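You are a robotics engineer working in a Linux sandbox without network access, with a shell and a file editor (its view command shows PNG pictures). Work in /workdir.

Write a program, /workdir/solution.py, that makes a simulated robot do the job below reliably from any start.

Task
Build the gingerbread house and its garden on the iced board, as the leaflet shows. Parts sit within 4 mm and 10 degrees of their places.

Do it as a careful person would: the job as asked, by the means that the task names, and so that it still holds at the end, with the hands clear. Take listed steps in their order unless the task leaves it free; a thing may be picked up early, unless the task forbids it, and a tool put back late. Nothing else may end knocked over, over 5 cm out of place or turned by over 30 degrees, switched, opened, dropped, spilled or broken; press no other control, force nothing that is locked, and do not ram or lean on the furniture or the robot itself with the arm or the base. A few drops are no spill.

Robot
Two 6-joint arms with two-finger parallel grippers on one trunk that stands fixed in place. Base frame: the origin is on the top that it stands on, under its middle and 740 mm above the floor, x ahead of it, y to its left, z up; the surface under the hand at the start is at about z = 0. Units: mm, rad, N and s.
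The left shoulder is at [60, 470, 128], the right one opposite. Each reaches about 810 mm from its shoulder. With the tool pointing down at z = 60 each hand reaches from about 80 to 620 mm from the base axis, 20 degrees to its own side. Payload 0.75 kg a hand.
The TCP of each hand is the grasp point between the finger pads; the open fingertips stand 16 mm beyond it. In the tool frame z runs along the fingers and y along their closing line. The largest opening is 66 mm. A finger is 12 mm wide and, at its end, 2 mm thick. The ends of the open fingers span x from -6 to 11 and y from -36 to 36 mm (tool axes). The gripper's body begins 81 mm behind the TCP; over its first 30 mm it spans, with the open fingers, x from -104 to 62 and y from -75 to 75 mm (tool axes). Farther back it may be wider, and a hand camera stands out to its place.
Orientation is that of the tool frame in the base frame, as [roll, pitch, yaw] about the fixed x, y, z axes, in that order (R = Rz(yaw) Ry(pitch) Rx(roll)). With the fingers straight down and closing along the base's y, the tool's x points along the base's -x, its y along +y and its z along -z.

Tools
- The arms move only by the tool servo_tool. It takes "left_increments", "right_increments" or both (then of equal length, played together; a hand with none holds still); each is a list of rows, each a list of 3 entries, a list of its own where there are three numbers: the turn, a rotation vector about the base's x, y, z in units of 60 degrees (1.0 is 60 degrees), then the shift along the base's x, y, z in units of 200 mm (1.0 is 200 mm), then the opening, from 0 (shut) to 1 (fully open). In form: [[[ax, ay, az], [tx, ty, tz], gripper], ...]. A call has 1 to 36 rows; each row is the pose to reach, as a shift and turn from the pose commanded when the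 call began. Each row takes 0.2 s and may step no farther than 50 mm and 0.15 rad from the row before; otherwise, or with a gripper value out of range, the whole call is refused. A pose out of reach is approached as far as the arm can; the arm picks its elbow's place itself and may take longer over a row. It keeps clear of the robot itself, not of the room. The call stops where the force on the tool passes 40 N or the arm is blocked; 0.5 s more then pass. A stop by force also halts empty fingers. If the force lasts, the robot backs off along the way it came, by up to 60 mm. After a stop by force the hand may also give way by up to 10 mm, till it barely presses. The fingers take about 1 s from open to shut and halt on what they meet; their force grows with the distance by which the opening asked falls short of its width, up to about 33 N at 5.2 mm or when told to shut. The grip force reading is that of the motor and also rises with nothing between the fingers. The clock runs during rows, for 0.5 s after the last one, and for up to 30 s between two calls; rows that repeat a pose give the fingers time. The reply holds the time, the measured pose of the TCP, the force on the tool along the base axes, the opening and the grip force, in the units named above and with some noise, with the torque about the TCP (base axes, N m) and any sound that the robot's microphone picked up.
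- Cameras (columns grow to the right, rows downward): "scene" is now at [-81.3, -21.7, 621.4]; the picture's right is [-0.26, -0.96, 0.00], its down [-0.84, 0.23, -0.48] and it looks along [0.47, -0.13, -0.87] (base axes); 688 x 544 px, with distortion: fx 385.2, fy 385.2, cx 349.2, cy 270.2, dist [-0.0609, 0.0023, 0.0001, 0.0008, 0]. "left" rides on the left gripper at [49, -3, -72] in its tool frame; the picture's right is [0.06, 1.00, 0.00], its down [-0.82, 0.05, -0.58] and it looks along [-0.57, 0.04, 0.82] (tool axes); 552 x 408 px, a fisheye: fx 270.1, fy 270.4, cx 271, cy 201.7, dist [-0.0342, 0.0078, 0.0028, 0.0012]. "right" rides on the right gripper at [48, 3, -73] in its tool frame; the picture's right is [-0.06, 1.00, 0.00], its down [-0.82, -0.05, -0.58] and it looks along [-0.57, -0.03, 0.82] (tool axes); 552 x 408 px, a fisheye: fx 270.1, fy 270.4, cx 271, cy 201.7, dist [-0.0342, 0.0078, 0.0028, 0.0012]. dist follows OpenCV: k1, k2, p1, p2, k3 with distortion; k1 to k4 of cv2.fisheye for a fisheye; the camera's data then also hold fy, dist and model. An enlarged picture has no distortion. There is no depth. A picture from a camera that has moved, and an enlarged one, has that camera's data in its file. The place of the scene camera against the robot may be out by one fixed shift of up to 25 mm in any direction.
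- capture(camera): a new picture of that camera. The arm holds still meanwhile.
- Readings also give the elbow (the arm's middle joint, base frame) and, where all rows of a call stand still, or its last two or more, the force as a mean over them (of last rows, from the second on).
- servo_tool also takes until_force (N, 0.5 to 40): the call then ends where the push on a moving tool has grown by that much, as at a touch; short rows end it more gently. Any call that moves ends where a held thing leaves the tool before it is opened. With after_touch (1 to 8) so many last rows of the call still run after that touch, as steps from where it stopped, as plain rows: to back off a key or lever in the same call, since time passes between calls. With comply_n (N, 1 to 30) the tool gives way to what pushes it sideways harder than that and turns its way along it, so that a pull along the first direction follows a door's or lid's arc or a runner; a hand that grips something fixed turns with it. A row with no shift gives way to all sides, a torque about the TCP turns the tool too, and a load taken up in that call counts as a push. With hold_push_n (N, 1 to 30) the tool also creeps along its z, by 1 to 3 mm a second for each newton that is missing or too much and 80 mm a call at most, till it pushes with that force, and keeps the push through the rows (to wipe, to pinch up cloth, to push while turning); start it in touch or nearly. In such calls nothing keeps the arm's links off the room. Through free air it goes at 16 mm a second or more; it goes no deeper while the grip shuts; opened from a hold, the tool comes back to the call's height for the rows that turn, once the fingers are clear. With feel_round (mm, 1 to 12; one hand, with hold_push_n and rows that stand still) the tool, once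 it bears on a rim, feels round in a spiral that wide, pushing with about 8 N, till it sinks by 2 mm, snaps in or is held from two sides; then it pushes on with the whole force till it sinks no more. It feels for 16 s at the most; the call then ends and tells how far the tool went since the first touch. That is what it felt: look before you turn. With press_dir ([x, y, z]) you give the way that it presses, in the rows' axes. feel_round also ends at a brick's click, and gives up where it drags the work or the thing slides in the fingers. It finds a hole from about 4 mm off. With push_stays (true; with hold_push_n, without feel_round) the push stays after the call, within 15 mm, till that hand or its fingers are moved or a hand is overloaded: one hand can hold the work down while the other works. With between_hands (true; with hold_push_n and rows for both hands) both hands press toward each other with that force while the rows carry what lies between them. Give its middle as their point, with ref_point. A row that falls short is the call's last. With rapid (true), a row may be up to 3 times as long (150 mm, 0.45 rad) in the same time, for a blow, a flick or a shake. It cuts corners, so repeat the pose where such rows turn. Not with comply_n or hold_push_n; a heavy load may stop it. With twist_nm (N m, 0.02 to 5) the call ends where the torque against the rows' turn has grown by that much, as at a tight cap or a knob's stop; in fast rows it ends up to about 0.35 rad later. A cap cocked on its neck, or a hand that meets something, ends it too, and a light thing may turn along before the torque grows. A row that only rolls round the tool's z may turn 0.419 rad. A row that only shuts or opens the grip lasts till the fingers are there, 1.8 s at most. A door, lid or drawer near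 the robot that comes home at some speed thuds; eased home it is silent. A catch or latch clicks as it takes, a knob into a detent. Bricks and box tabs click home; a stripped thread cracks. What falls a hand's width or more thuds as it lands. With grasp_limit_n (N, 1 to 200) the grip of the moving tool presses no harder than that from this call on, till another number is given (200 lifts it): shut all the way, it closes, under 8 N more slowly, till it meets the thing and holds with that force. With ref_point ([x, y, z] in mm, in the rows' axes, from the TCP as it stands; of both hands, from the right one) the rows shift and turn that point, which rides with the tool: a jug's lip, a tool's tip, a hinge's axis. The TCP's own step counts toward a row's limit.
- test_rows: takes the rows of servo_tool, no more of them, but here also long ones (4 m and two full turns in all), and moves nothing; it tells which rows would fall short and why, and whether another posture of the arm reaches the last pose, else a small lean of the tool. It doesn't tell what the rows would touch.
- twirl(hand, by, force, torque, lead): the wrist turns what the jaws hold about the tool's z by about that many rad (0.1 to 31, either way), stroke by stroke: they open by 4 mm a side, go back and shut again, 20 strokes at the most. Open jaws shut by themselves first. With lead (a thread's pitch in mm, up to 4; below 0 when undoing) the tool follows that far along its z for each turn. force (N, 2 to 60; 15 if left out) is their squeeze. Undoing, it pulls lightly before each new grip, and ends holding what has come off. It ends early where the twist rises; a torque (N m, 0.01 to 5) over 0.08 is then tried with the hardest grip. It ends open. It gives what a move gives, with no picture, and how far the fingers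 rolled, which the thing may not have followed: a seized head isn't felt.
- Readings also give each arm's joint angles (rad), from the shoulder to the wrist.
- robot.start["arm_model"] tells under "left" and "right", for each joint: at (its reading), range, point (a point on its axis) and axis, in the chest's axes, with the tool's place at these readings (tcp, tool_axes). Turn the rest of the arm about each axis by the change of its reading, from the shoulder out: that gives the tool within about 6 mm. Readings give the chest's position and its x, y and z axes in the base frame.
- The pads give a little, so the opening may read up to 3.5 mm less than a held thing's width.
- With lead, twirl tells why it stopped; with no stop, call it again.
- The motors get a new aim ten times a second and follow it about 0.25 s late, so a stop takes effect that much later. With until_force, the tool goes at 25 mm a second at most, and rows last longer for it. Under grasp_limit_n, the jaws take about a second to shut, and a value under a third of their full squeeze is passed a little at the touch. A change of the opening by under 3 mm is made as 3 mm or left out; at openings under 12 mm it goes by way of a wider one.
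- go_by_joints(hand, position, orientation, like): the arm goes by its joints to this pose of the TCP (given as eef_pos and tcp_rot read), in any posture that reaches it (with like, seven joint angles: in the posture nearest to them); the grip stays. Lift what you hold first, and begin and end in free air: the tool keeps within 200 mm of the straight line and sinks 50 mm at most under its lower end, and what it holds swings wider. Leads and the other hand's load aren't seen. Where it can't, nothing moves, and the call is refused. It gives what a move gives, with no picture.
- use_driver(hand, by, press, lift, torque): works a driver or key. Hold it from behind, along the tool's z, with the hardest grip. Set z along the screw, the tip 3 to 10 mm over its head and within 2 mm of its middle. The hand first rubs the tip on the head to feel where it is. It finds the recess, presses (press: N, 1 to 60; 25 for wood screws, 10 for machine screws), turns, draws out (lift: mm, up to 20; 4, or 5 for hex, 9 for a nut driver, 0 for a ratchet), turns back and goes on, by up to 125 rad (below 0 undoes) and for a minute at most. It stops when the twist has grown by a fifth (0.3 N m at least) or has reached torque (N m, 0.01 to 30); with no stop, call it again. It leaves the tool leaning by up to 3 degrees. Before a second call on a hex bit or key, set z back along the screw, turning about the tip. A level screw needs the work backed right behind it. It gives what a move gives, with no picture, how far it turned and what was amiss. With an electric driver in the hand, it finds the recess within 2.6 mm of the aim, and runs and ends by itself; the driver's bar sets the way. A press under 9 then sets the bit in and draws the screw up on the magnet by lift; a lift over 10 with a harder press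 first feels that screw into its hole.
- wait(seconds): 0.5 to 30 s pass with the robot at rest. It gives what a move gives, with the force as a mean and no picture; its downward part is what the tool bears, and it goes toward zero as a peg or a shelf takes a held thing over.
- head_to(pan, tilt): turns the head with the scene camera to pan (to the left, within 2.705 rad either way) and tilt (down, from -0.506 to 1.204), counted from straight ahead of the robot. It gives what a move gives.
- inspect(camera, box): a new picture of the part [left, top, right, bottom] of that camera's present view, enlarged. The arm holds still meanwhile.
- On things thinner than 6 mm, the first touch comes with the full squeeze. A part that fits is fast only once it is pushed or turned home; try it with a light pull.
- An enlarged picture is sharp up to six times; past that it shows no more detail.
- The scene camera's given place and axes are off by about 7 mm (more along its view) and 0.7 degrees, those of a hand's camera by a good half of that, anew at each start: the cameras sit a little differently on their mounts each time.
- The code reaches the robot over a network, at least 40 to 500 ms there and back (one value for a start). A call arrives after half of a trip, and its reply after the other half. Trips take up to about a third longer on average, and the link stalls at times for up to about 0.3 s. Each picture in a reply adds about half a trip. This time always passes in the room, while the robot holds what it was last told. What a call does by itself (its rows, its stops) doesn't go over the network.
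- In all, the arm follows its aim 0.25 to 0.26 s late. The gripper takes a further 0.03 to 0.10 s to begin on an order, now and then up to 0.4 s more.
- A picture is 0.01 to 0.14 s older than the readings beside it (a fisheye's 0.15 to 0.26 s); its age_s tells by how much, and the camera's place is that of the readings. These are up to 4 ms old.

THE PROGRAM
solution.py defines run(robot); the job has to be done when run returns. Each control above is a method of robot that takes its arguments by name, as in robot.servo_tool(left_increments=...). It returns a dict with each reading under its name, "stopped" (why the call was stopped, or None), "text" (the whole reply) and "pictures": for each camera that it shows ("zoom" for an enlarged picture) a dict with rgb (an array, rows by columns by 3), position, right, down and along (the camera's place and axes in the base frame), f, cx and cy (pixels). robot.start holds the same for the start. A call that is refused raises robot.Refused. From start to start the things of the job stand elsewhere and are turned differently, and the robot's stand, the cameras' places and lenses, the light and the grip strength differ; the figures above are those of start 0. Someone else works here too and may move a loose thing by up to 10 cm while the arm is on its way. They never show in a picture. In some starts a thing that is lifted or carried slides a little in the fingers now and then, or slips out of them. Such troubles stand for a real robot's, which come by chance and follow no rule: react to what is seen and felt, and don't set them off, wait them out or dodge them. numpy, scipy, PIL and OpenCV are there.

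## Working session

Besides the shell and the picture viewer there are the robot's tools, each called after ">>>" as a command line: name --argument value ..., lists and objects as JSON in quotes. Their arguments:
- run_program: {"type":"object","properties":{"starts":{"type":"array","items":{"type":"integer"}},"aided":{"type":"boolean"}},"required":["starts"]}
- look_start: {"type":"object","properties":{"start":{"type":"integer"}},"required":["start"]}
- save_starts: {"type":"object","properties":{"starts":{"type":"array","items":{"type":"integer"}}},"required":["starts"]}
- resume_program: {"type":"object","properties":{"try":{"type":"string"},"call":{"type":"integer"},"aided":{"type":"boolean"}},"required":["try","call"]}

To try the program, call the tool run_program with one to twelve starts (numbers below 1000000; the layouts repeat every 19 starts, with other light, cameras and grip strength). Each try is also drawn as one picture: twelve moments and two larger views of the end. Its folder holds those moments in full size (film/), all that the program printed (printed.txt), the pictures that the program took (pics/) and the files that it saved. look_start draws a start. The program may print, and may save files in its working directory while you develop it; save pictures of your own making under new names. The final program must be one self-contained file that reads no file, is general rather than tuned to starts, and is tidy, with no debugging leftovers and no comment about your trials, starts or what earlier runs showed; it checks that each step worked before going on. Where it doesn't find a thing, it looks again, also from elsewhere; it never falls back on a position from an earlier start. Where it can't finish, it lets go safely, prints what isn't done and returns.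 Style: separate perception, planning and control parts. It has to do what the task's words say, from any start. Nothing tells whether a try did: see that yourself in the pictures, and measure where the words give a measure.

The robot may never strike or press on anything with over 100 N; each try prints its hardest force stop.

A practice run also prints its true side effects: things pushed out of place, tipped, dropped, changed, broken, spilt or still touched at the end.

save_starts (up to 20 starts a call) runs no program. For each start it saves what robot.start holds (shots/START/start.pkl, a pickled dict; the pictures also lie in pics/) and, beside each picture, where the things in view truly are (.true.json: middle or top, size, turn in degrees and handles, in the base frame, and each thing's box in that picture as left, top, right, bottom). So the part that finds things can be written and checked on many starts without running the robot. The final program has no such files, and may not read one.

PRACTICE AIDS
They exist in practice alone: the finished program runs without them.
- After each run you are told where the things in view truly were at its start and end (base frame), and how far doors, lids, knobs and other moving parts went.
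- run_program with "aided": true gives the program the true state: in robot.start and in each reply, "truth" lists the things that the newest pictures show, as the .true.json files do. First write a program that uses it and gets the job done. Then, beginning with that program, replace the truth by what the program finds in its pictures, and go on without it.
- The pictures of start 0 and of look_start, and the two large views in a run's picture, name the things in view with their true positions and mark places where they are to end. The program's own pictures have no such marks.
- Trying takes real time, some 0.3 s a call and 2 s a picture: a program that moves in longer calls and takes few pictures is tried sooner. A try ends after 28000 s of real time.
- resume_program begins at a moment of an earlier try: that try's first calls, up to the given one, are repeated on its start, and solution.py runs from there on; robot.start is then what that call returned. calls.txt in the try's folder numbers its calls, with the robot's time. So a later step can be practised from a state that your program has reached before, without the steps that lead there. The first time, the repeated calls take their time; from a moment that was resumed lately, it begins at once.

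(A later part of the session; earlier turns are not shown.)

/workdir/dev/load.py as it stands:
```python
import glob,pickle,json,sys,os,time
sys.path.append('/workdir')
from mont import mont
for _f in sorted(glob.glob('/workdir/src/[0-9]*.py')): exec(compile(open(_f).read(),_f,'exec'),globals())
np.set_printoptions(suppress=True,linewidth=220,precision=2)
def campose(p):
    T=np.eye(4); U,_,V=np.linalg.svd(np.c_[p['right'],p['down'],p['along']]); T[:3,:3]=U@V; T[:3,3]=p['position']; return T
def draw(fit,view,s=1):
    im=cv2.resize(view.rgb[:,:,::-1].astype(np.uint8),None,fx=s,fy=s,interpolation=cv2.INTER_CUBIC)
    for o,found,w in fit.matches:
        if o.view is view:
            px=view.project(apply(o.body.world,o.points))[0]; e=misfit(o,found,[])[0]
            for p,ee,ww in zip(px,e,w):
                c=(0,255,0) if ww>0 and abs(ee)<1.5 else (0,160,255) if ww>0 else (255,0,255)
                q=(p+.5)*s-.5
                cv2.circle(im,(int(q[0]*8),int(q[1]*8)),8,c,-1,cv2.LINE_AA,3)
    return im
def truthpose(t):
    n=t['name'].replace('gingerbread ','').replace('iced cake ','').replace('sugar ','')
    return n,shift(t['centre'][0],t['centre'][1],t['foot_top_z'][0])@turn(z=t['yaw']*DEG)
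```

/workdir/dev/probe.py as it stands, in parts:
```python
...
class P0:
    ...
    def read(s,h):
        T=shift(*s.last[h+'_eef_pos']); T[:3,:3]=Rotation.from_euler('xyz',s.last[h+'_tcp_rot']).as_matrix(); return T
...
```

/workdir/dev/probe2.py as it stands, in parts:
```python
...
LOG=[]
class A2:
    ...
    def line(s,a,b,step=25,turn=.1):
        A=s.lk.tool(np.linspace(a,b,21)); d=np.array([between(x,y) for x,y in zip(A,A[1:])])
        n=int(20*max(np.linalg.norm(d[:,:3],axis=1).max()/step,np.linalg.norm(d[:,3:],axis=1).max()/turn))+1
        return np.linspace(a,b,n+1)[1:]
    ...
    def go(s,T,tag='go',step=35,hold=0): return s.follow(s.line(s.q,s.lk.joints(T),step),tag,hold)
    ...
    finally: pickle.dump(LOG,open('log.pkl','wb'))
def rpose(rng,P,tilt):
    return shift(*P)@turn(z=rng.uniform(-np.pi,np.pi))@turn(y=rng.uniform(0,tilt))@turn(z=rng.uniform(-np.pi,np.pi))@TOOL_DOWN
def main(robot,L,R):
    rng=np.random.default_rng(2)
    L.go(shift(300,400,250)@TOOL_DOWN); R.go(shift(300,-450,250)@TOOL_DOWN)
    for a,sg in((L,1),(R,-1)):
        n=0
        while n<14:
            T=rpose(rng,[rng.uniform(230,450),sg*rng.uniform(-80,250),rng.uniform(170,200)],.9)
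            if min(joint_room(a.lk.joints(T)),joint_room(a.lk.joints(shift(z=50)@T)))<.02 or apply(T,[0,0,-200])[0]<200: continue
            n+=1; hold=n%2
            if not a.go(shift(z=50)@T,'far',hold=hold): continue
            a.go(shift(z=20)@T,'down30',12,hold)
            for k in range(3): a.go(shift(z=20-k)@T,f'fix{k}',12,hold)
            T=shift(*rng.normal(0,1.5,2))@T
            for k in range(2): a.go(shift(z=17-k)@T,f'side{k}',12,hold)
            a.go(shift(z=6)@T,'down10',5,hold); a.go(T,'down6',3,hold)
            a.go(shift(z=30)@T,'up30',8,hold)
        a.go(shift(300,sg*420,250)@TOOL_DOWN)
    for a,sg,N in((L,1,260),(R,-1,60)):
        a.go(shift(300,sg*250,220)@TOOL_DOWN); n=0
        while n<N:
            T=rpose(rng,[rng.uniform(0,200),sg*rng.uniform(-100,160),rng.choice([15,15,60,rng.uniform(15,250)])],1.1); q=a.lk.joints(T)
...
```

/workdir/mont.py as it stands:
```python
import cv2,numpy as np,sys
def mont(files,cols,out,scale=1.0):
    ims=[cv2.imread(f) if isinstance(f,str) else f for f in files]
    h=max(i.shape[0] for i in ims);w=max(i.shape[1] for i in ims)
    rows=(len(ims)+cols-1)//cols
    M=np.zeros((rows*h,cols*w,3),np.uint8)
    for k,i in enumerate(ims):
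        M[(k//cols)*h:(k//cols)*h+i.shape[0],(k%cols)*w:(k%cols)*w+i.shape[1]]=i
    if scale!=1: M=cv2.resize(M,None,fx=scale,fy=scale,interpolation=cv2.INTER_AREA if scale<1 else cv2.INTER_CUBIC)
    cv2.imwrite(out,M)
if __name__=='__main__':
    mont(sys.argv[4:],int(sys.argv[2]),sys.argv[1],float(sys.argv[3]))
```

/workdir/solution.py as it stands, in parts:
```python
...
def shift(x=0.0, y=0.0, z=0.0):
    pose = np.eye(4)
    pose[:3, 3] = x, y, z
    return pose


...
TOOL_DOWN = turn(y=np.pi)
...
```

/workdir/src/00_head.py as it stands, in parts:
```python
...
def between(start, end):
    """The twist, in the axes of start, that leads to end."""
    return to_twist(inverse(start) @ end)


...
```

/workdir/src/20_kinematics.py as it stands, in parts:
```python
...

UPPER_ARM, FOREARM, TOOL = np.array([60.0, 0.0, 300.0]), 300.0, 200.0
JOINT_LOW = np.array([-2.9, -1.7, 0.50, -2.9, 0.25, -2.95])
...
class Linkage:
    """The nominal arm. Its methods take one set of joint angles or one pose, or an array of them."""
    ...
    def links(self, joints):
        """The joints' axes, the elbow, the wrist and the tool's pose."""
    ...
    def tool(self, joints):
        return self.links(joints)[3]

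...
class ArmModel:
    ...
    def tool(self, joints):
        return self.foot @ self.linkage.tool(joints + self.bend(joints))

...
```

```bash
cd /workdir; sed -i 's/np.array(\[60.0, 0.0, 300.0\]), 300.0, 200.0/np.array([59.55, 0.0, 300.0]), 300.0, 199.85/' src/20_kinematics.py; cd dev; cat > an3.py <<'EOF'
from load import *
import re,collections
LK={'left':Linkage([60,470,128]),'right':Linkage([60,-470,128])}
L=pickle.load(open('../runs/008_start14/log.pkl','rb'))
T=[x for x in L if x[0]=='test']
S=[]
for _,h,tag,a,Q,t,oa,oq in T:
    m=re.search(r'\(row (\d+): (.*?); short by ([\d.]+) mm and ([\d.]+) rad',t)
    if not m: S.append(dict(h=h,tag=tag,q=Q[-1],kind='ok',oa=oa,oq=oq)); continue
    i=int(m[1])-1; prev=Q[i-1] if i else a; d=between(LK[h].tool(prev),LK[h].tool(Q[i]))
    sh=float(m[3])/np.linalg.norm(d[:3]) if np.linalg.norm(d[:3])>100*np.linalg.norm(d[3:]) else float(m[4])/np.linalg.norm(d[3:])
    S.append(dict(h=h,tag=tag,q=Q[i]+(prev-Q[i])*min(sh,1),bad=Q[i],kind=m[2],oa=oa,oq=oq))
pickle.dump(S,open('keepout.pkl','wb'))
for s in S:
    if 'joint' in s['kind']: print(s['h'],s['kind'][:8],s['q'],s['bad']) if np.random.rand()<.4 else 0
im=np.full((900,1800,3),255,np.uint8)
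for s in S:
    if s['tag']=='hands' or 'joint' in s['kind']: continue
    ax,el,wr,t=LK[s['h']].links(s['q']); sg=1 if s['h']=='left' else -1
    P=np.array([wr,t[:3,3]])*[1,sg,1]
    c=(0,170,0) if s['kind']=='ok' else (0,0,255)
    px=lambda p:(int(700-p[1]*.9),int(600-p[0]*1.4*.64))
    cv2.line(im,px(P[0]),px(P[1]),c,1); cv2.circle(im,px(P[0]),3,c,-1)
    o=np.array([0,0,0]) if s['tag']=='mast' else np.array([60,470,0])
    pr=lambda p:(int((1000 if s['tag']=='mast' else 1400)+np.hypot(*(p-o)[:2])),int(800-p[2]*1.5))
    cv2.line(im,pr(P[0]),pr(P[1]),c,1); cv2.circle(im,pr(P[0]),3,c,-1)
for p in([0,0],[60,470]): cv2.circle(im,px(p),8,(0,0,0),-1)
for x in range(1000,1800,100): cv2.line(im,(x,0),(x,800),(200,200,200),1)
cv2.imwrite('../v/a.png',im)
EOF
python3 an3.py
```

```text
left joint 6  [-1.2   0.16  1.93  0.02  0.96  1.85] [-1.25  0.19  1.96  0.02  0.89  2.14]
left joint 6  [-1.32  0.41  1.47  0.65  1.41  1.29] [-1.41  0.48  1.43  0.74  1.4   1.58]
left joint 6  [-1.29  0.35  1.69  0.13  1.12  1.58] [-1.35  0.4   1.68  0.14  1.08  1.81]
left joint 6  [-1.17  0.48  1.38 -0.01  1.28  1.9 ] [-1.22  0.54  1.35 -0.01  1.26  2.2 ]
left joint 6  [-1.13  0.75  0.92 -0.47  1.66  1.99] [-1.14  0.77  0.9  -0.48  1.66  2.06]
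left joint 6  [ 0.82  0.25  1.88 -0.06  1.71 -2.56] [ 0.84  0.26  1.89 -0.06  1.72 -2.59]
left joint 6  [ 0.88  0.13  2.02  0.01  1.25 -2.24] [ 0.91  0.14  2.03  0.01  1.24 -2.27]
left joint 6  [ 0.93  0.01  2.21 -0.04  1.05 -2.28] [ 0.97  0.02  2.22 -0.04  1.04 -2.31]
left joint 6  [-0.83 -0.61  2.24 -0.03  1.08  2.1 ] [-0.84 -0.67  2.3  -0.04  1.03  2.42]
left joint 6  [ 0.95  0.02  1.77 -0.36  1.8  -2.45] [ 0.98  0.02  1.77 -0.36  1.81 -2.49]
right joint 6  [-0.64  0.14  2.04 -0.05  1.36  2.55] [-0.66  0.14  2.04 -0.05  1.36  2.58]
```

View /workdir/v/a.png

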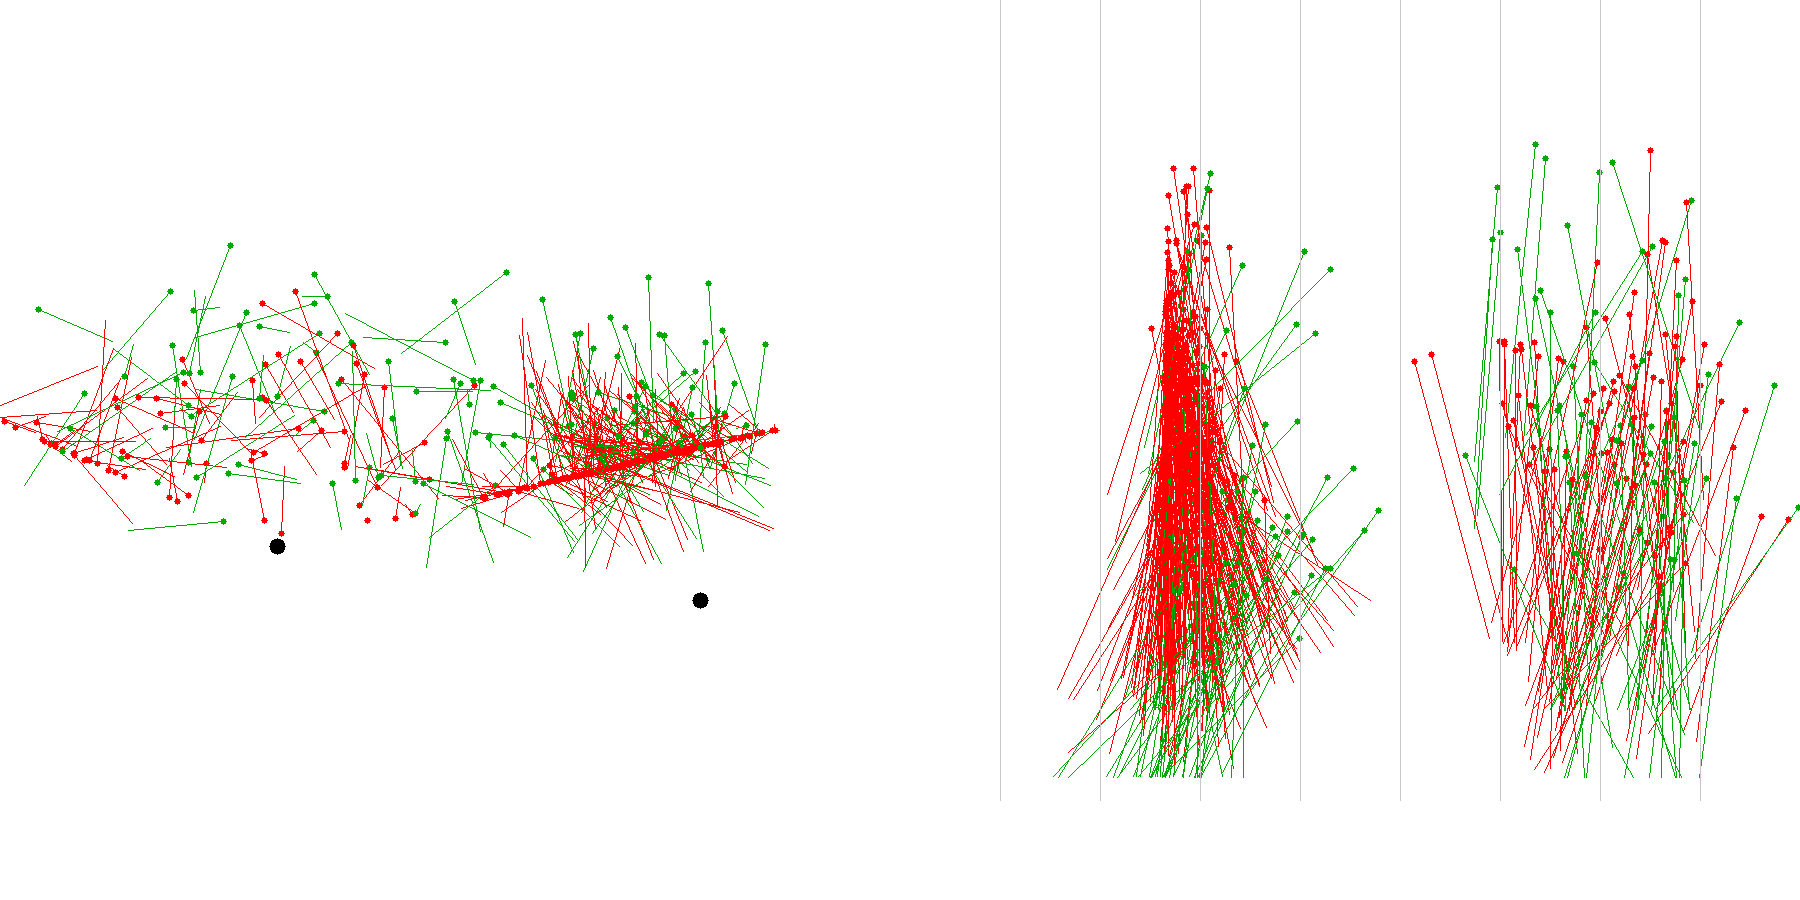

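```bash
cd /workdir/dev; cat > an4.py <<'EOF'
from load import *
S=pickle.load(open('keepout.pkl','rb'))
ims=[]
for j in (1,2,4,5):
    im=np.full((450,900,3),255,np.uint8)
    for x in np.arange(-1.5,1.6,.5): cv2.line(im,(int(450+x*260),0),(int(450+x*260),450),(200,200,200),1)
    for s in S:
        if s['tag']=='hands': continue
        c=(0,170,0) if s['kind']=='ok' else (255,0,0) if 'joint' in s['kind'] else (0,0,255)
        q=s['q']; sg=1 if s['h']=='left' else -1
        cv2.circle(im,(int(450+sg*q[0]*260),int({1:250-q[1]*180,2:450-q[2]*140,4:450-q[4]*200,5:225-q[5]*sg*70}[j])),3,c,-1 if sg>0 else 1)
    ims.append(im)
mont(ims,2,'../v/a.png',1)
EOF
python3 an4.py; python3 - <<'EOF'
import pickle
L=pickle.load(open('/workdir/runs/008_start14/log.pkl','rb'))
import numpy as np
np.set_printoptions(precision=2,suppress=True)
for x in [x for x in L if x[0]=='test' and 'joint' in x[5]][::6]: print(x[2],x[3],x[4][-1],x[5])
EOF
```

```text
mast [-0.74 -0.11  1.71 -0.    1.52 -0.74] [-1.4   0.6   1.42  0.11  1.1   2.27] left hand would fall short: row 11, 12 (row 11: joint 6 at its end (1 is at the shoulder); short by 8.0 mm and 1.152 rad; no clear posture reaches the last pose from here; it does with the tool turned by [-0.209, 0.14, -0.017] rad about the base axes)
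mast [-0.74 -0.11  1.71 -0.    1.52 -0.74] [-1.4   0.45  1.68  0.15  1.04  2.05] left hand would fall short: row 11, 12 (row 11: joint 6 at its end (1 is at the shoulder); short by 9.0 mm and 1.361 rad; no clear posture reaches the last pose from here; it does with the tool turned by [-0.244, 0.105, -0.017] rad about the base axes)
mast [-0.74 -0.11  1.71 -0.    1.52 -0.74] [-1.49  0.5   1.6   0.21  1.12  2.42] left hand would fall short: row 10, 11, 12 (row 10: joint 6 at its end (1 is at the shoulder); short by 8.0 mm and 1.292 rad; no clear posture reaches the last pose from here; it does with the tool turned by [-0.332, 0.401, -0.035] rad about the base axes)
self [-0.74 -0.11  1.71 -0.    1.52 -0.74] [ 1.82 -0.48  2.84 -0.35  0.67 -3.  ] left hand would fall short: row 8, 9, 10, 11, 12 (row 8: joint 6 at its end (1 is at the shoulder); short by 8.0 mm and 0.803 rad; no clear posture reaches the last pose from here)
mast [ 0.74 -0.11  1.71 -0.    1.52  0.75] [ 1.34  0.59  1.28 -0.1   1.44 -2.68] right hand would fall short: row 10, 11, 12 (row 10: joint 6 at its end (1 is at the shoulder); short by 6.0 mm and 1.134 rad; another posture of the arm reaches the last pose)
self [ 0.74 -0.11  1.71 -0.    1.52  0.75] [ 1.12 -0.6   2.3   0.23  1.44 -2.22] right hand would fall short: row 12 (row 12: joint 6 at its end (1 is at the shoulder); short by 5.0 mm and 1.03 rad; another posture of the arm reaches the last pose)
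hands [-0.39 -0.24  1.98 -0.6   1.21 -0.23] [-0.97  0.43  1.1  -0.28  1.22  2.75] left hand would fall short: row 11, 12 (row 11: joint 6 at its end (1 is at the shoulder); short by 4.0 mm and 0.716 rad; another posture of the arm reaches the last pose)
```

View /workdir/v/a.png

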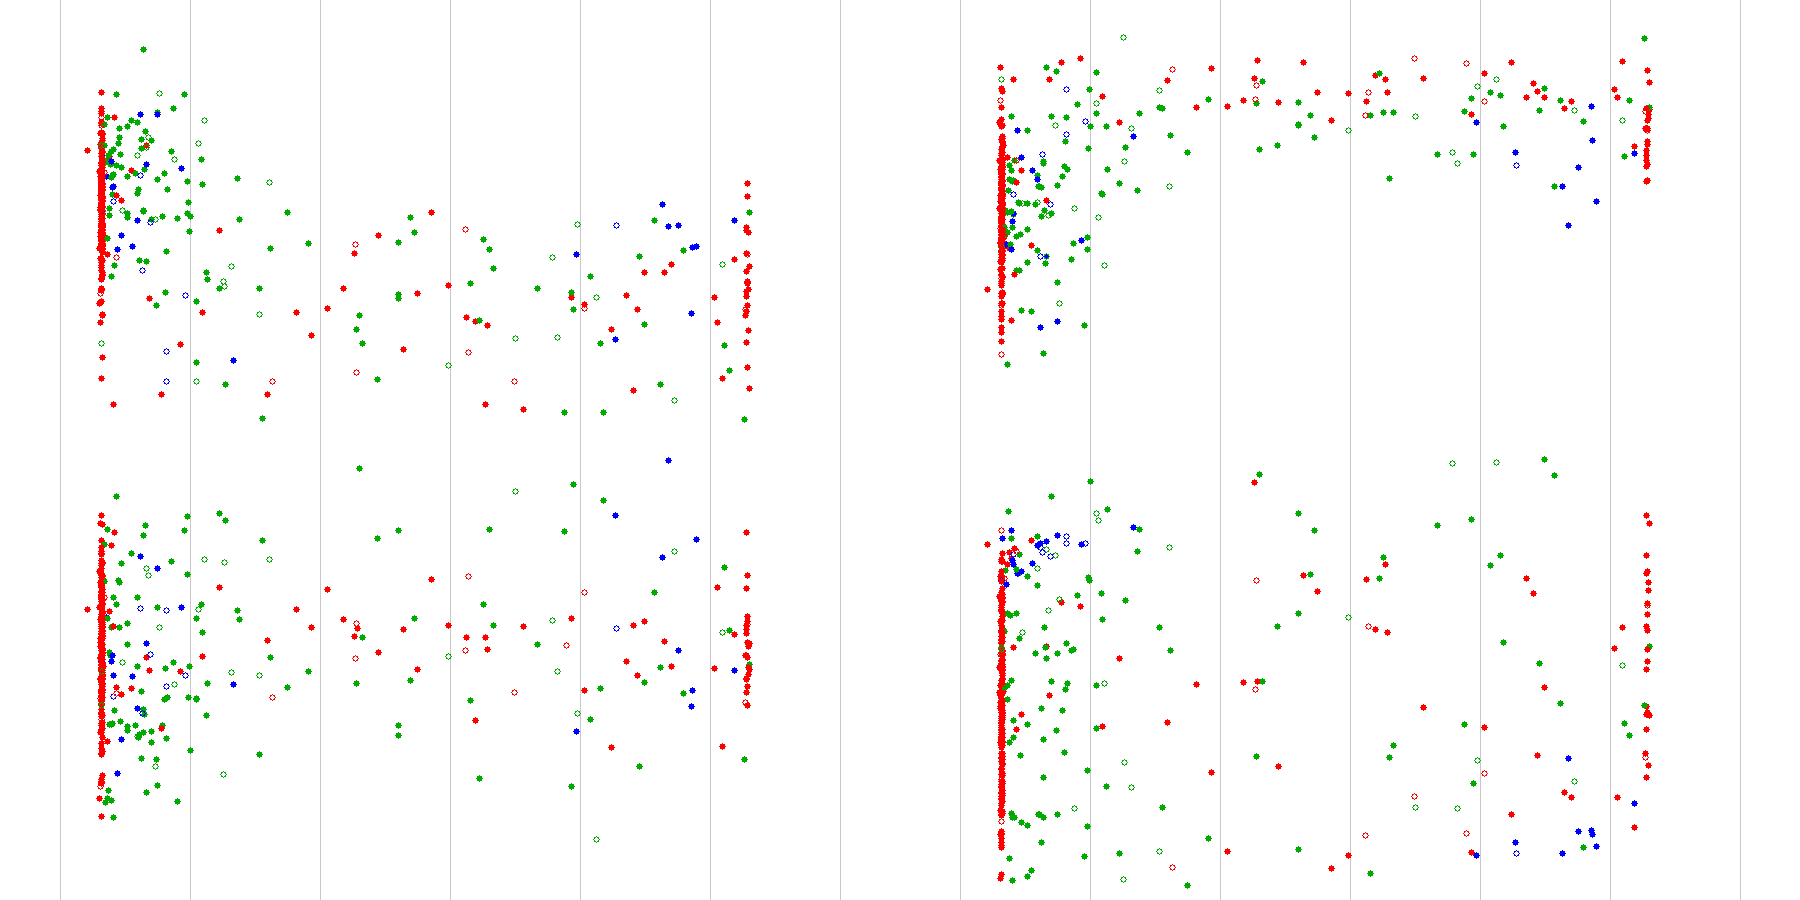

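```bash
cd /workdir; python3 - <<'EOF'
s=open('dev/probe2.py').read()
s=s[:s.index('def rpose')]+'''def main(robot,L,R):
    LOG.append(('start',robot.start))
    for a,sg in((L,1),(R,-1)):
        T=a.lk.tool(a.q)
        if T[2,3]<230: a.go(shift(*(T[:3,3]+[-15,sg*40,240-T[2,3]]))@TOOL_DOWN)
        a.go(shift(290,sg*480,270)@TOOL_DOWN)
    robot.head_to(pan=0,tilt=1.05)
    LOG.append(('wide',robot.capture(camera='scene')))
    LOG.append(('left',robot.capture(camera='left')))
    for j in range(3):
        for i in range(4):
            LOG.append(('tile',robot.inspect(camera='scene',box=[i*172,40+j*125,i*172+172,40+j*125+136])))
'''
open('dev/probe3.py','w').write(s)
EOF
cat src/00* src/20* src/60* dev/probe3.py > solution.py
```

```text
(no output)
```

>>> run_program --starts '[0,1,2,3,4,5,6,7,8,9]' --aided true

```text
start 0: the program ran to its end; ended at 14 s after 20 calls; force stops 0; side effects: none; picture: runs/009_start0/film.png
truly, at the start (base frame, mm): iced cake board middle [342.0, -131.0, 11.0], turned 87.0 degrees; window gable middle [492.0, 106.0, 62.0], turned -94.0 degrees; door gable middle [450.0, 109.0, 62.0], turned -94.0 degrees; gingerbread wall middle [366.0, 115.0, 40.0], turned -94.0 degrees; gingerbread wall middle [408.0, 112.0, 40.0], turned -94.0 degrees; gingerbread roof middle [263.0, 96.0, 10.0], turned -104.0 degrees; gingerbread roof middle [193.0, 260.0, 10.0], turned -89.0 degrees; gingerbread chimney middle [97.0, 31.0, 20.0], turned 159.0 degrees; gingerbread tree middle [432.0, -332.0, 50.0], turned -95.0 degrees; gingerbread tree middle [474.0, -335.0, 50.0], turned -95.0 degrees; gingerbread man middle [390.0, -328.0, 44.0], turned -95.0 degrees; sugar snowman middle [138.0, -251.0, 24.0], turned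 -139.0 degrees; gingerbread fence middle [307.0, -321.0, 29.0], turned -95.0 degrees; gingerbread fence middle [349.0, -325.0, 29.0], turned -95.0 degrees; red gumdrop middle [212.0, -531.0, 9.0], turned -11.0 degrees; red gumdrop middle [179.0, -83.0, 9.0], turned -99.0 degrees
truly, at the end (base frame, mm): iced cake board middle [342.0, -131.0, 11.0], turned 87.0 degrees; window gable middle [492.0, 106.0, 62.0], turned -94.0 degrees; door gable middle [450.0, 109.0, 62.0], turned -94.0 degrees; gingerbread wall middle [366.0, 115.0, 40.0], turned -94.0 degrees; gingerbread wall middle [408.0, 112.0, 40.0], turned -94.0 degrees; gingerbread roof middle [263.0, 96.0, 10.0], turned -104.0 degrees; gingerbread roof middle [193.0, 260.0, 10.0], turned -89.0 degrees; gingerbread chimney middle [97.0, 31.0, 20.0], turned 159.0 degrees; gingerbread tree middle [432.0, -332.0, 50.0], turned -95.0 degrees; gingerbread tree middle [474.0, -335.0, 50.0], turned -95.0 degrees; gingerbread man middle [390.0, -328.0, 44.0], turned -95.0 degrees; sugar snowman middle [138.0, -251.0, 24.0], turned -139.0 degrees; gingerbread fence middle [307.0, -321.0, 29.0], turned -95.0 degrees; gingerbread fence middle [349.0, -325.0, 29.0], turned -95.0 degrees; red gumdrop middle [212.0, -531.0, 9.0], turned -11.0 degrees; red gumdrop middle [179.0, -83.0, 9.0], turned -99.0 degrees

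start 1: the program ran to its end; ended at 15 s after 20 calls; force stops 0; side effects: none; picture: runs/009_start1/film.png
truly, at the start (base frame, mm): iced cake board middle [398.0, -47.0, 11.0], turned -90.0 degrees; window gable middle [483.0, 204.0, 62.0], turned -78.0 degrees; door gable middle [442.0, 195.0, 62.0], turned -78.0 degrees; gingerbread wall middle [360.0, 177.0, 40.0], turned -78.0 degrees; gingerbread wall middle [401.0, 186.0, 40.0], turned -78.0 degrees; gingerbread roof middle [191.0, -132.0, 10.0], turned 154.0 degrees; gingerbread roof middle [181.0, 314.0, 10.0], turned -61.0 degrees; gingerbread chimney middle [121.0, 200.0, 20.0], turned -14.0 degrees; gingerbread tree middle [433.0, -241.0, 50.0], turned -88.0 degrees; gingerbread tree middle [475.0, -240.0, 50.0], turned -88.0 degrees; gingerbread man middle [391.0, -243.0, 44.0], turned -88.0 degrees; sugar snowman middle [266.0, -324.0, 24.0], turned -36.0 degrees; gingerbread fence middle [307.0, -245.0, 29.0], turned -88.0 degrees; gingerbread fence middle [349.0, -244.0, 29.0], turned -88.0 degrees; red gumdrop middle [138.0, -349.0, 9.0], turned -56.0 degrees; red gumdrop middle [214.0, 50.0, 9.0], turned 180.0 degrees
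truly, at the end (base frame, mm): iced cake board middle [398.0, -47.0, 11.0], turned -90.0 degrees; window gable middle [483.0, 204.0, 62.0], turned -78.0 degrees; door gable middle [442.0, 195.0, 62.0], turned -78.0 degrees; gingerbread wall middle [360.0, 177.0, 40.0], turned -78.0 degrees; gingerbread wall middle [401.0, 186.0, 40.0], turned -78.0 degrees; gingerbread roof middle [191.0, -132.0, 10.0], turned 154.0 degrees; gingerbread roof middle [181.0, 314.0, 10.0], turned -61.0 degrees; gingerbread chimney middle [121.0, 200.0, 20.0], turned -14.0 degrees; gingerbread tree middle [433.0, -241.0, 50.0], turned -88.0 degrees; gingerbread tree middle [475.0, -240.0, 50.0], turned -88.0 degrees; gingerbread man middle [391.0, -243.0, 44.0], turned -88.0 degrees; sugar snowman middle [266.0, -324.0, 24.0], turned -36.0 degrees; gingerbread fence middle [307.0, -245.0, 29.0], turned -88.0 degrees; gingerbread fence middle [349.0, -244.0, 29.0], turned -88.0 degrees; red gumdrop middle [138.0, -349.0, 9.0], turned -56.0 degrees; red gumdrop middle [214.0, 50.0, 9.0], turned 180.0 degrees

start 2: the program ran to its end; ended at 12 s after 20 calls; force stops 0; side effects: none; picture: runs/009_start2/film.png
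truly, at the start (base frame, mm): iced cake board middle [194.0, -145.0, 11.0], turned -93.0 degrees; window gable middle [463.0, 84.0, 62.0], turned -84.0 degrees; door gable middle [422.0, 79.0, 62.0], turned -84.0 degrees; gingerbread wall middle [338.0, 70.0, 40.0], turned -84.0 degrees; gingerbread wall middle [380.0, 75.0, 40.0], turned -84.0 degrees; gingerbread roof middle [413.0, 237.0, 10.0], turned -5.0 degrees; gingerbread roof middle [78.0, 129.0, 10.0], turned -86.0 degrees; gingerbread chimney middle [293.0, 258.0, 20.0], turned -70.0 degrees; gingerbread tree middle [459.0, -352.0, 50.0], turned -96.0 degrees; gingerbread tree middle [501.0, -356.0, 50.0], turned -96.0 degrees; gingerbread man middle [418.0, -347.0, 44.0], turned -96.0 degrees; sugar snowman middle [436.0, -206.0, 24.0], turned 97.0 degrees; gingerbread fence middle [334.0, -338.0, 29.0], turned -96.0 degrees; gingerbread fence middle [376.0, -343.0, 29.0], turned -96.0 degrees; red gumdrop middle [182.0, -319.0, 9.0], turned -10.0 degrees; red gumdrop middle [422.0, -58.0, 9.0], turned -92.0 degrees
truly, at the end (base frame, mm): iced cake board middle [194.0, -145.0, 11.0], turned -93.0 degrees; window gable middle [463.0, 84.0, 62.0], turned -84.0 degrees; door gable middle [422.0, 79.0, 62.0], turned -84.0 degrees; gingerbread wall middle [338.0, 70.0, 40.0], turned -84.0 degrees; gingerbread wall middle [380.0, 75.0, 40.0], turned -84.0 degrees; gingerbread roof middle [413.0, 237.0, 10.0], turned -5.0 degrees; gingerbread roof middle [78.0, 129.0, 10.0], turned -86.0 degrees; gingerbread chimney middle [293.0, 258.0, 20.0], turned -70.0 degrees; gingerbread tree middle [459.0, -352.0, 50.0], turned -96.0 degrees; gingerbread tree middle [501.0, -356.0, 50.0], turned -96.0 degrees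; gingerbread man middle [418.0, -347.0, 44.0], turned -96.0 degrees; sugar snowman middle [436.0, -206.0, 24.0], turned 97.0 degrees; gingerbread fence middle [334.0, -338.0, 29.0], turned -96.0 degrees; gingerbread fence middle [376.0, -343.0, 29.0], turned -96.0 degrees; red gumdrop middle [182.0, -319.0, 9.0], turned -10.0 degrees; red gumdrop middle [422.0, -58.0, 9.0], turned -92.0 degrees

start 3: the program ran to its end; ended at 17 s after 21 calls; force stops 0; side effects: none; picture: runs/009_start3/film.png
truly, at the start (base frame, mm): iced cake board middle [391.0, -45.0, 11.0], turned -89.0 degrees; window gable middle [491.0, 224.0, 62.0], turned -97.0 degrees; door gable middle [449.0, 230.0, 62.0], turned -97.0 degrees; gingerbread wall middle [366.0, 240.0, 40.0], turned -97.0 degrees; gingerbread wall middle [407.0, 235.0, 40.0], turned -97.0 degrees; gingerbread roof middle [376.0, 380.0, 10.0], turned 107.0 degrees; gingerbread roof middle [199.0, 347.0, 10.0], turned 160.0 degrees; gingerbread chimney middle [591.0, 287.0, 20.0], turned -115.0 degrees; gingerbread tree middle [462.0, -269.0, 50.0], turned -89.0 degrees; gingerbread tree middle [504.0, -268.0, 50.0], turned -89.0 degrees; gingerbread man middle [420.0, -270.0, 44.0], turned -89.0 degrees; sugar snowman middle [219.0, -222.0, 24.0], turned -90.0 degrees; gingerbread fence middle [336.0, -271.0, 29.0], turned -89.0 degrees; gingerbread fence middle [378.0, -271.0, 29.0], turned -89.0 degrees; red gumdrop middle [153.0, -86.0, 9.0], turned 67.0 degrees; red gumdrop middle [200.0, -392.0, 9.0], turned 78.0 degrees
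truly, at the end (base frame, mm): iced cake board middle [391.0, -45.0, 11.0], turned -89.0 degrees; window gable middle [491.0, 224.0, 62.0], turned -97.0 degrees; door gable middle [449.0, 230.0, 62.0], turned -97.0 degrees; gingerbread wall middle [366.0, 240.0, 40.0], turned -97.0 degrees; gingerbread wall middle [407.0, 235.0, 40.0], turned -97.0 degrees; gingerbread roof middle [376.0, 380.0, 10.0], turned 107.0 degrees; gingerbread roof middle [199.0, 347.0, 10.0], turned 160.0 degrees; gingerbread chimney middle [591.0, 287.0, 20.0], turned -115.0 degrees; gingerbread tree middle [462.0, -269.0, 50.0], turned -89.0 degrees; gingerbread tree middle [504.0, -268.0, 50.0], turned -89.0 degrees; gingerbread man middle [420.0, -270.0, 44.0], turned -89.0 degrees; sugar snowman middle [219.0, -222.0, 24.0], turned -90.0 degrees; gingerbread fence middle [336.0, -271.0, 29.0], turned -89.0 degrees; gingerbread fence middle [378.0, -271.0, 29.0], turned -89.0 degrees; red gumdrop middle [153.0, -86.0, 9.0], turned 67.0 degrees; red gumdrop middle [200.0, -392.0, 9.0], turned 78.0 degrees

start 4: the program ran to its end; ended at 16 s after 20 calls; force stops 0; side effects: none; picture: runs/009_start4/film.png
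truly, at the start (base frame, mm): iced cake board middle [358.0, -37.0, 11.0], turned -89.0 degrees; window gable middle [490.0, 249.0, 62.0], turned -76.0 degrees; door gable middle [449.0, 239.0, 62.0], turned -76.0 degrees; gingerbread wall middle [367.0, 218.0, 40.0], turned -76.0 degrees; gingerbread wall middle [408.0, 229.0, 40.0], turned -76.0 degrees; gingerbread roof middle [128.0, 112.0, 10.0], turned -178.0 degrees; gingerbread roof middle [136.0, 300.0, 10.0], turned 150.0 degrees; gingerbread chimney middle [295.0, 199.0, 20.0], turned -1.0 degrees; gingerbread tree middle [460.0, -235.0, 50.0], turned -90.0 degrees; gingerbread tree middle [502.0, -235.0, 50.0], turned -90.0 degrees; gingerbread man middle [418.0, -235.0, 44.0], turned -90.0 degrees; sugar snowman middle [152.0, -325.0, 24.0], turned 146.0 degrees; gingerbread fence middle [334.0, -235.0, 29.0], turned -90.0 degrees; gingerbread fence middle [376.0, -235.0, 29.0], turned -90.0 degrees; red gumdrop middle [389.0, -391.0, 9.0], turned -17.0 degrees; red gumdrop middle [426.0, -330.0, 9.0], turned 17.0 degrees
truly, at the end (base frame, mm): iced cake board middle [358.0, -37.0, 11.0], turned -89.0 degrees; window gable middle [490.0, 249.0, 62.0], turned -76.0 degrees; door gable middle [449.0, 239.0, 62.0], turned -76.0 degrees; gingerbread wall middle [367.0, 218.0, 40.0], turned -76.0 degrees; gingerbread wall middle [408.0, 229.0, 40.0], turned -76.0 degrees; gingerbread roof middle [128.0, 112.0, 10.0], turned -178.0 degrees; gingerbread roof middle [136.0, 300.0, 10.0], turned 150.0 degrees; gingerbread chimney middle [295.0, 199.0, 20.0], turned -1.0 degrees; gingerbread tree middle [460.0, -235.0, 50.0], turned -90.0 degrees; gingerbread tree middle [502.0, -235.0, 50.0], turned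 -90.0 degrees; gingerbread man middle [418.0, -235.0, 44.0], turned -90.0 degrees; sugar snowman middle [152.0, -325.0, 24.0], turned 146.0 degrees; gingerbread fence middle [334.0, -235.0, 29.0], turned -90.0 degrees; gingerbread fence middle [376.0, -235.0, 29.0], turned -90.0 degrees; red gumdrop middle [389.0, -391.0, 9.0], turned -17.0 degrees; red gumdrop middle [426.0, -330.0, 9.0], turned 17.0 degrees

start 5: the program ran to its end; ended at 16 s after 20 calls; force stops 0; side effects: none; picture: runs/009_start5/film.png
truly, at the start (base frame, mm): iced cake board middle [391.0, -83.0, 11.0], turned -87.0 degrees; window gable middle [488.0, 159.0, 62.0], turned -82.0 degrees; door gable middle [446.0, 153.0, 62.0], turned -82.0 degrees; gingerbread wall middle [363.0, 141.0, 40.0], turned -82.0 degrees; gingerbread wall middle [404.0, 147.0, 40.0], turned -82.0 degrees; gingerbread roof middle [150.0, 84.0, 10.0], turned -174.0 degrees; gingerbread roof middle [381.0, 317.0, 10.0], turned 14.0 degrees; gingerbread chimney middle [275.0, 141.0, 20.0], turned 140.0 degrees; gingerbread tree middle [431.0, -287.0, 50.0], turned -92.0 degrees; gingerbread tree middle [473.0, -289.0, 50.0], turned -92.0 degrees; gingerbread man middle [390.0, -285.0, 44.0], turned -92.0 degrees; sugar snowman middle [308.0, -381.0, 24.0], turned -6.0 degrees; gingerbread fence middle [306.0, -282.0, 29.0], turned -92.0 degrees; gingerbread fence middle [348.0, -283.0, 29.0], turned -92.0 degrees; red gumdrop middle [199.0, -24.0, 9.0], turned 21.0 degrees; red gumdrop middle [226.0, -74.0, 9.0], turned -62.0 degrees
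truly, at the end (base frame, mm): iced cake board middle [391.0, -83.0, 11.0], turned -87.0 degrees; window gable middle [488.0, 159.0, 62.0], turned -82.0 degrees; door gable middle [446.0, 153.0, 62.0], turned -82.0 degrees; gingerbread wall middle [363.0, 141.0, 40.0], turned -82.0 degrees; gingerbread wall middle [404.0, 147.0, 40.0], turned -82.0 degrees; gingerbread roof middle [150.0, 84.0, 10.0], turned -174.0 degrees; gingerbread roof middle [381.0, 317.0, 10.0], turned 14.0 degrees; gingerbread chimney middle [275.0, 141.0, 20.0], turned 140.0 degrees; gingerbread tree middle [431.0, -287.0, 50.0], turned -92.0 degrees; gingerbread tree middle [473.0, -289.0, 50.0], turned -92.0 degrees; gingerbread man middle [390.0, -285.0, 44.0], turned -92.0 degrees; sugar snowman middle [308.0, -381.0, 24.0], turned -6.0 degrees; gingerbread fence middle [306.0, -282.0, 29.0], turned -92.0 degrees; gingerbread fence middle [348.0, -283.0, 29.0], turned -92.0 degrees; red gumdrop middle [199.0, -24.0, 9.0], turned 21.0 degrees; red gumdrop middle [226.0, -74.0, 9.0], turned -62.0 degrees

start 6: the program ran to its end; ended at 12 s after 20 calls; force stops 0; side effects: none; picture: runs/009_start6/film.png
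truly, at the start (base frame, mm): iced cake board middle [376.0, -37.0, 11.0], turned -86.0 degrees; window gable middle [452.0, 223.0, 62.0], turned -101.0 degrees; door gable middle [411.0, 231.0, 62.0], turned -101.0 degrees; gingerbread wall middle [329.0, 246.0, 40.0], turned -101.0 degrees; gingerbread wall middle [370.0, 238.0, 40.0], turned -101.0 degrees; gingerbread roof middle [125.0, 68.0, 10.0], turned 96.0 degrees; gingerbread roof middle [222.0, 318.0, 10.0], turned -15.0 degrees; gingerbread chimney middle [478.0, 357.0, 20.0], turned 60.0 degrees; gingerbread tree middle [460.0, -235.0, 50.0], turned -90.0 degrees; gingerbread tree middle [502.0, -235.0, 50.0], turned -90.0 degrees; gingerbread man middle [418.0, -235.0, 44.0], turned -90.0 degrees; sugar snowman middle [154.0, -144.0, 24.0], turned -167.0 degrees; gingerbread fence middle [334.0, -235.0, 29.0], turned -90.0 degrees; gingerbread fence middle [376.0, -235.0, 29.0], turned -90.0 degrees; red gumdrop middle [134.0, -317.0, 9.0], turned -133.0 degrees; red gumdrop middle [213.0, -107.0, 9.0], turned -100.0 degrees
truly, at the end (base frame, mm): iced cake board middle [376.0, -37.0, 11.0], turned -86.0 degrees; window gable middle [452.0, 223.0, 62.0], turned -101.0 degrees; door gable middle [411.0, 231.0, 62.0], turned -101.0 degrees; gingerbread wall middle [329.0, 246.0, 40.0], turned -101.0 degrees; gingerbread wall middle [370.0, 238.0, 40.0], turned -101.0 degrees; gingerbread roof middle [125.0, 68.0, 10.0], turned 96.0 degrees; gingerbread roof middle [222.0, 318.0, 10.0], turned -15.0 degrees; gingerbread chimney middle [478.0, 357.0, 20.0], turned 60.0 degrees; gingerbread tree middle [460.0, -235.0, 50.0], turned -90.0 degrees; gingerbread tree middle [502.0, -235.0, 50.0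], turned -90.0 degrees; gingerbread man middle [418.0, -235.0, 44.0], turned -90.0 degrees; sugar snowman middle [154.0, -144.0, 24.0], turned -167.0 degrees; gingerbread fence middle [334.0, -235.0, 29.0], turned -90.0 degrees; gingerbread fence middle [376.0, -235.0, 29.0], turned -90.0 degrees; red gumdrop middle [134.0, -317.0, 9.0], turned -133.0 degrees; red gumdrop middle [213.0, -107.0, 9.0], turned -100.0 degrees

start 7: the program ran to its end; ended at 13 s after 20 calls; force stops 0; side effects: none; picture: runs/009_start7/film.png
truly, at the start (base frame, mm): iced cake board middle [369.0, 20.0, 11.0], turned -93.0 degrees; window gable middle [414.0, 292.0, 62.0], turned -73.0 degrees; door gable middle [373.0, 281.0, 62.0], turned -73.0 degrees; gingerbread wall middle [293.0, 257.0, 40.0], turned -73.0 degrees; gingerbread wall middle [333.0, 269.0, 40.0], turned -73.0 degrees; gingerbread roof middle [130.0, 97.0, 10.0], turned -4.0 degrees; gingerbread roof middle [76.0, 247.0, 10.0], turned -31.0 degrees; gingerbread chimney middle [266.0, 457.0, 20.0], turned 19.0 degrees; gingerbread tree middle [406.0, -216.0, 50.0], turned -95.0 degrees; gingerbread tree middle [448.0, -220.0, 50.0], turned -95.0 degrees; gingerbread man middle [364.0, -213.0, 44.0], turned -95.0 degrees; sugar snowman middle [114.0, -42.0, 24.0], turned -115.0 degrees; gingerbread fence middle [281.0, -206.0, 29.0], turned -95.0 degrees; gingerbread fence middle [323.0, -209.0, 29.0], turned -95.0 degrees; red gumdrop middle [217.0, -131.0, 9.0], turned 85.0 degrees; red gumdrop middle [331.0, -337.0, 9.0], turned -45.0 degrees
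truly, at the end (base frame, mm): iced cake board middle [369.0, 20.0, 11.0], turned -93.0 degrees; window gable middle [414.0, 292.0, 62.0], turned -73.0 degrees; door gable middle [373.0, 281.0, 62.0], turned -73.0 degrees; gingerbread wall middle [293.0, 257.0, 40.0], turned -73.0 degrees; gingerbread wall middle [333.0, 269.0, 40.0], turned -73.0 degrees; gingerbread roof middle [130.0, 97.0, 10.0], turned -4.0 degrees; gingerbread roof middle [76.0, 247.0, 10.0], turned -31.0 degrees; gingerbread chimney middle [266.0, 457.0, 20.0], turned 19.0 degrees; gingerbread tree middle [406.0, -216.0, 50.0], turned -95.0 degrees; gingerbread tree middle [448.0, -220.0, 50.0], turned -95.0 degrees; gingerbread man middle [364.0, -213.0, 44.0], turned -95.0 degrees; sugar snowman middle [114.0, -42.0, 24.0], turned -115.0 degrees; gingerbread fence middle [281.0, -206.0, 29.0], turned -95.0 degrees; gingerbread fence middle [323.0, -209.0, 29.0], turned -95.0 degrees; red gumdrop middle [217.0, -131.0, 9.0], turned 85.0 degrees; red gumdrop middle [331.0, -337.0, 9.0], turned -45.0 degrees

start 8: the program ran to its end; ended at 21 s after 19 calls; force stops 0; side effects: none; picture: runs/009_start8/film.png
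truly, at the start (base frame, mm): iced cake board middle [368.0, -36.0, 11.0], turned -92.0 degrees; window gable middle [484.0, 223.0, 62.0], turned -82.0 degrees; door gable middle [442.0, 218.0, 62.0], turned -82.0 degrees; gingerbread wall middle [359.0, 206.0, 40.0], turned -82.0 degrees; gingerbread wall middle [401.0, 212.0, 40.0], turned -82.0 degrees; gingerbread roof middle [241.0, 166.0, 10.0], turned -79.0 degrees; gingerbread roof middle [199.0, 359.0, 10.0], turned 155.0 degrees; gingerbread chimney middle [391.0, 369.0, 20.0], turned 159.0 degrees; gingerbread tree middle [395.0, -242.0, 50.0], turned -90.0 degrees; gingerbread tree middle [437.0, -242.0, 50.0], turned -90.0 degrees; gingerbread man middle [353.0, -242.0, 44.0], turned -90.0 degrees; sugar snowman middle [399.0, -379.0, 24.0], turned 116.0 degrees; gingerbread fence middle [269.0, -242.0, 29.0], turned -90.0 degrees; gingerbread fence middle [311.0, -242.0, 29.0], turned -90.0 degrees; red gumdrop middle [207.0, 59.0, 9.0], turned -149.0 degrees; red gumdrop middle [178.0, -113.0, 9.0], turned 76.0 degrees
truly, at the end (base frame, mm): iced cake board middle [368.0, -36.0, 11.0], turned -92.0 degrees; window gable middle [484.0, 223.0, 62.0], turned -82.0 degrees; door gable middle [442.0, 218.0, 62.0], turned -82.0 degrees; gingerbread wall middle [359.0, 206.0, 40.0], turned -82.0 degrees; gingerbread wall middle [401.0, 212.0, 40.0], turned -82.0 degrees; gingerbread roof middle [241.0, 166.0, 10.0], turned -79.0 degrees; gingerbread roof middle [199.0, 359.0, 10.0], turned 155.0 degrees; gingerbread chimney middle [391.0, 369.0, 20.0], turned 159.0 degrees; gingerbread tree middle [395.0, -242.0, 50.0], turned -90.0 degrees; gingerbread tree middle [437.0, -242.0, 50.0], turned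 -90.0 degrees; gingerbread man middle [353.0, -242.0, 44.0], turned -90.0 degrees; sugar snowman middle [399.0, -379.0, 24.0], turned 116.0 degrees; gingerbread fence middle [269.0, -242.0, 29.0], turned -90.0 degrees; gingerbread fence middle [311.0, -242.0, 29.0], turned -90.0 degrees; red gumdrop middle [207.0, 59.0, 9.0], turned -149.0 degrees; red gumdrop middle [178.0, -113.0, 9.0], turned 76.0 degrees

start 9: the program ran to its end; ended at 15 s after 21 calls; force stops 0; side effects: none; picture: runs/009_start9/film.png
truly, at the start (base frame, mm): iced cake board middle [209.0, -47.0, 11.0], turned -91.0 degrees; window gable middle [493.0, 217.0, 62.0], turned -97.0 degrees; door gable middle [451.0, 222.0, 62.0], turned -97.0 degrees; gingerbread wall middle [368.0, 232.0, 40.0], turned -97.0 degrees; gingerbread wall middle [409.0, 227.0, 40.0], turned -97.0 degrees; gingerbread roof middle [240.0, 159.0, 10.0], turned -101.0 degrees; gingerbread roof middle [255.0, 323.0, 10.0], turned -114.0 degrees; gingerbread chimney middle [449.0, 370.0, 20.0], turned -7.0 degrees; gingerbread tree middle [460.0, -235.0, 50.0], turned -90.0 degrees; gingerbread tree middle [502.0, -235.0, 50.0], turned -90.0 degrees; gingerbread man middle [418.0, -235.0, 44.0], turned -90.0 degrees; sugar snowman middle [432.0, -24.0, 24.0], turned 88.0 degrees; gingerbread fence middle [334.0, -235.0, 29.0], turned -90.0 degrees; gingerbread fence middle [376.0, -235.0, 29.0], turned -90.0 degrees; red gumdrop middle [354.0, 26.0, 9.0], turned -7.0 degrees; red gumdrop middle [287.0, -302.0, 9.0], turned -14.0 degrees
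truly, at the end (base frame, mm): iced cake board middle [209.0, -47.0, 11.0], turned -91.0 degrees; window gable middle [493.0, 217.0, 62.0], turned -97.0 degrees; door gable middle [451.0, 222.0, 62.0], turned -97.0 degrees; gingerbread wall middle [368.0, 232.0, 40.0], turned -97.0 degrees; gingerbread wall middle [409.0, 227.0, 40.0], turned -97.0 degrees; gingerbread roof middle [240.0, 159.0, 10.0], turned -101.0 degrees; gingerbread roof middle [255.0, 323.0, 10.0], turned -114.0 degrees; gingerbread chimney middle [449.0, 370.0, 20.0], turned -7.0 degrees; gingerbread tree middle [460.0, -235.0, 50.0], turned -90.0 degrees; gingerbread tree middle [502.0, -235.0, 50.0], turned -90.0 degrees; gingerbread man middle [418.0, -235.0, 44.0], turned -90.0 degrees; sugar snowman middle [432.0, -24.0, 24.0], turned 88.0 degrees; gingerbread fence middle [334.0, -235.0, 29.0], turned -90.0 degrees; gingerbread fence middle [376.0, -235.0, 29.0], turned -90.0 degrees; red gumdrop middle [354.0, 26.0, 9.0], turned -7.0 degrees; red gumdrop middle [287.0, -302.0, 9.0], turned -14.0 degrees
```

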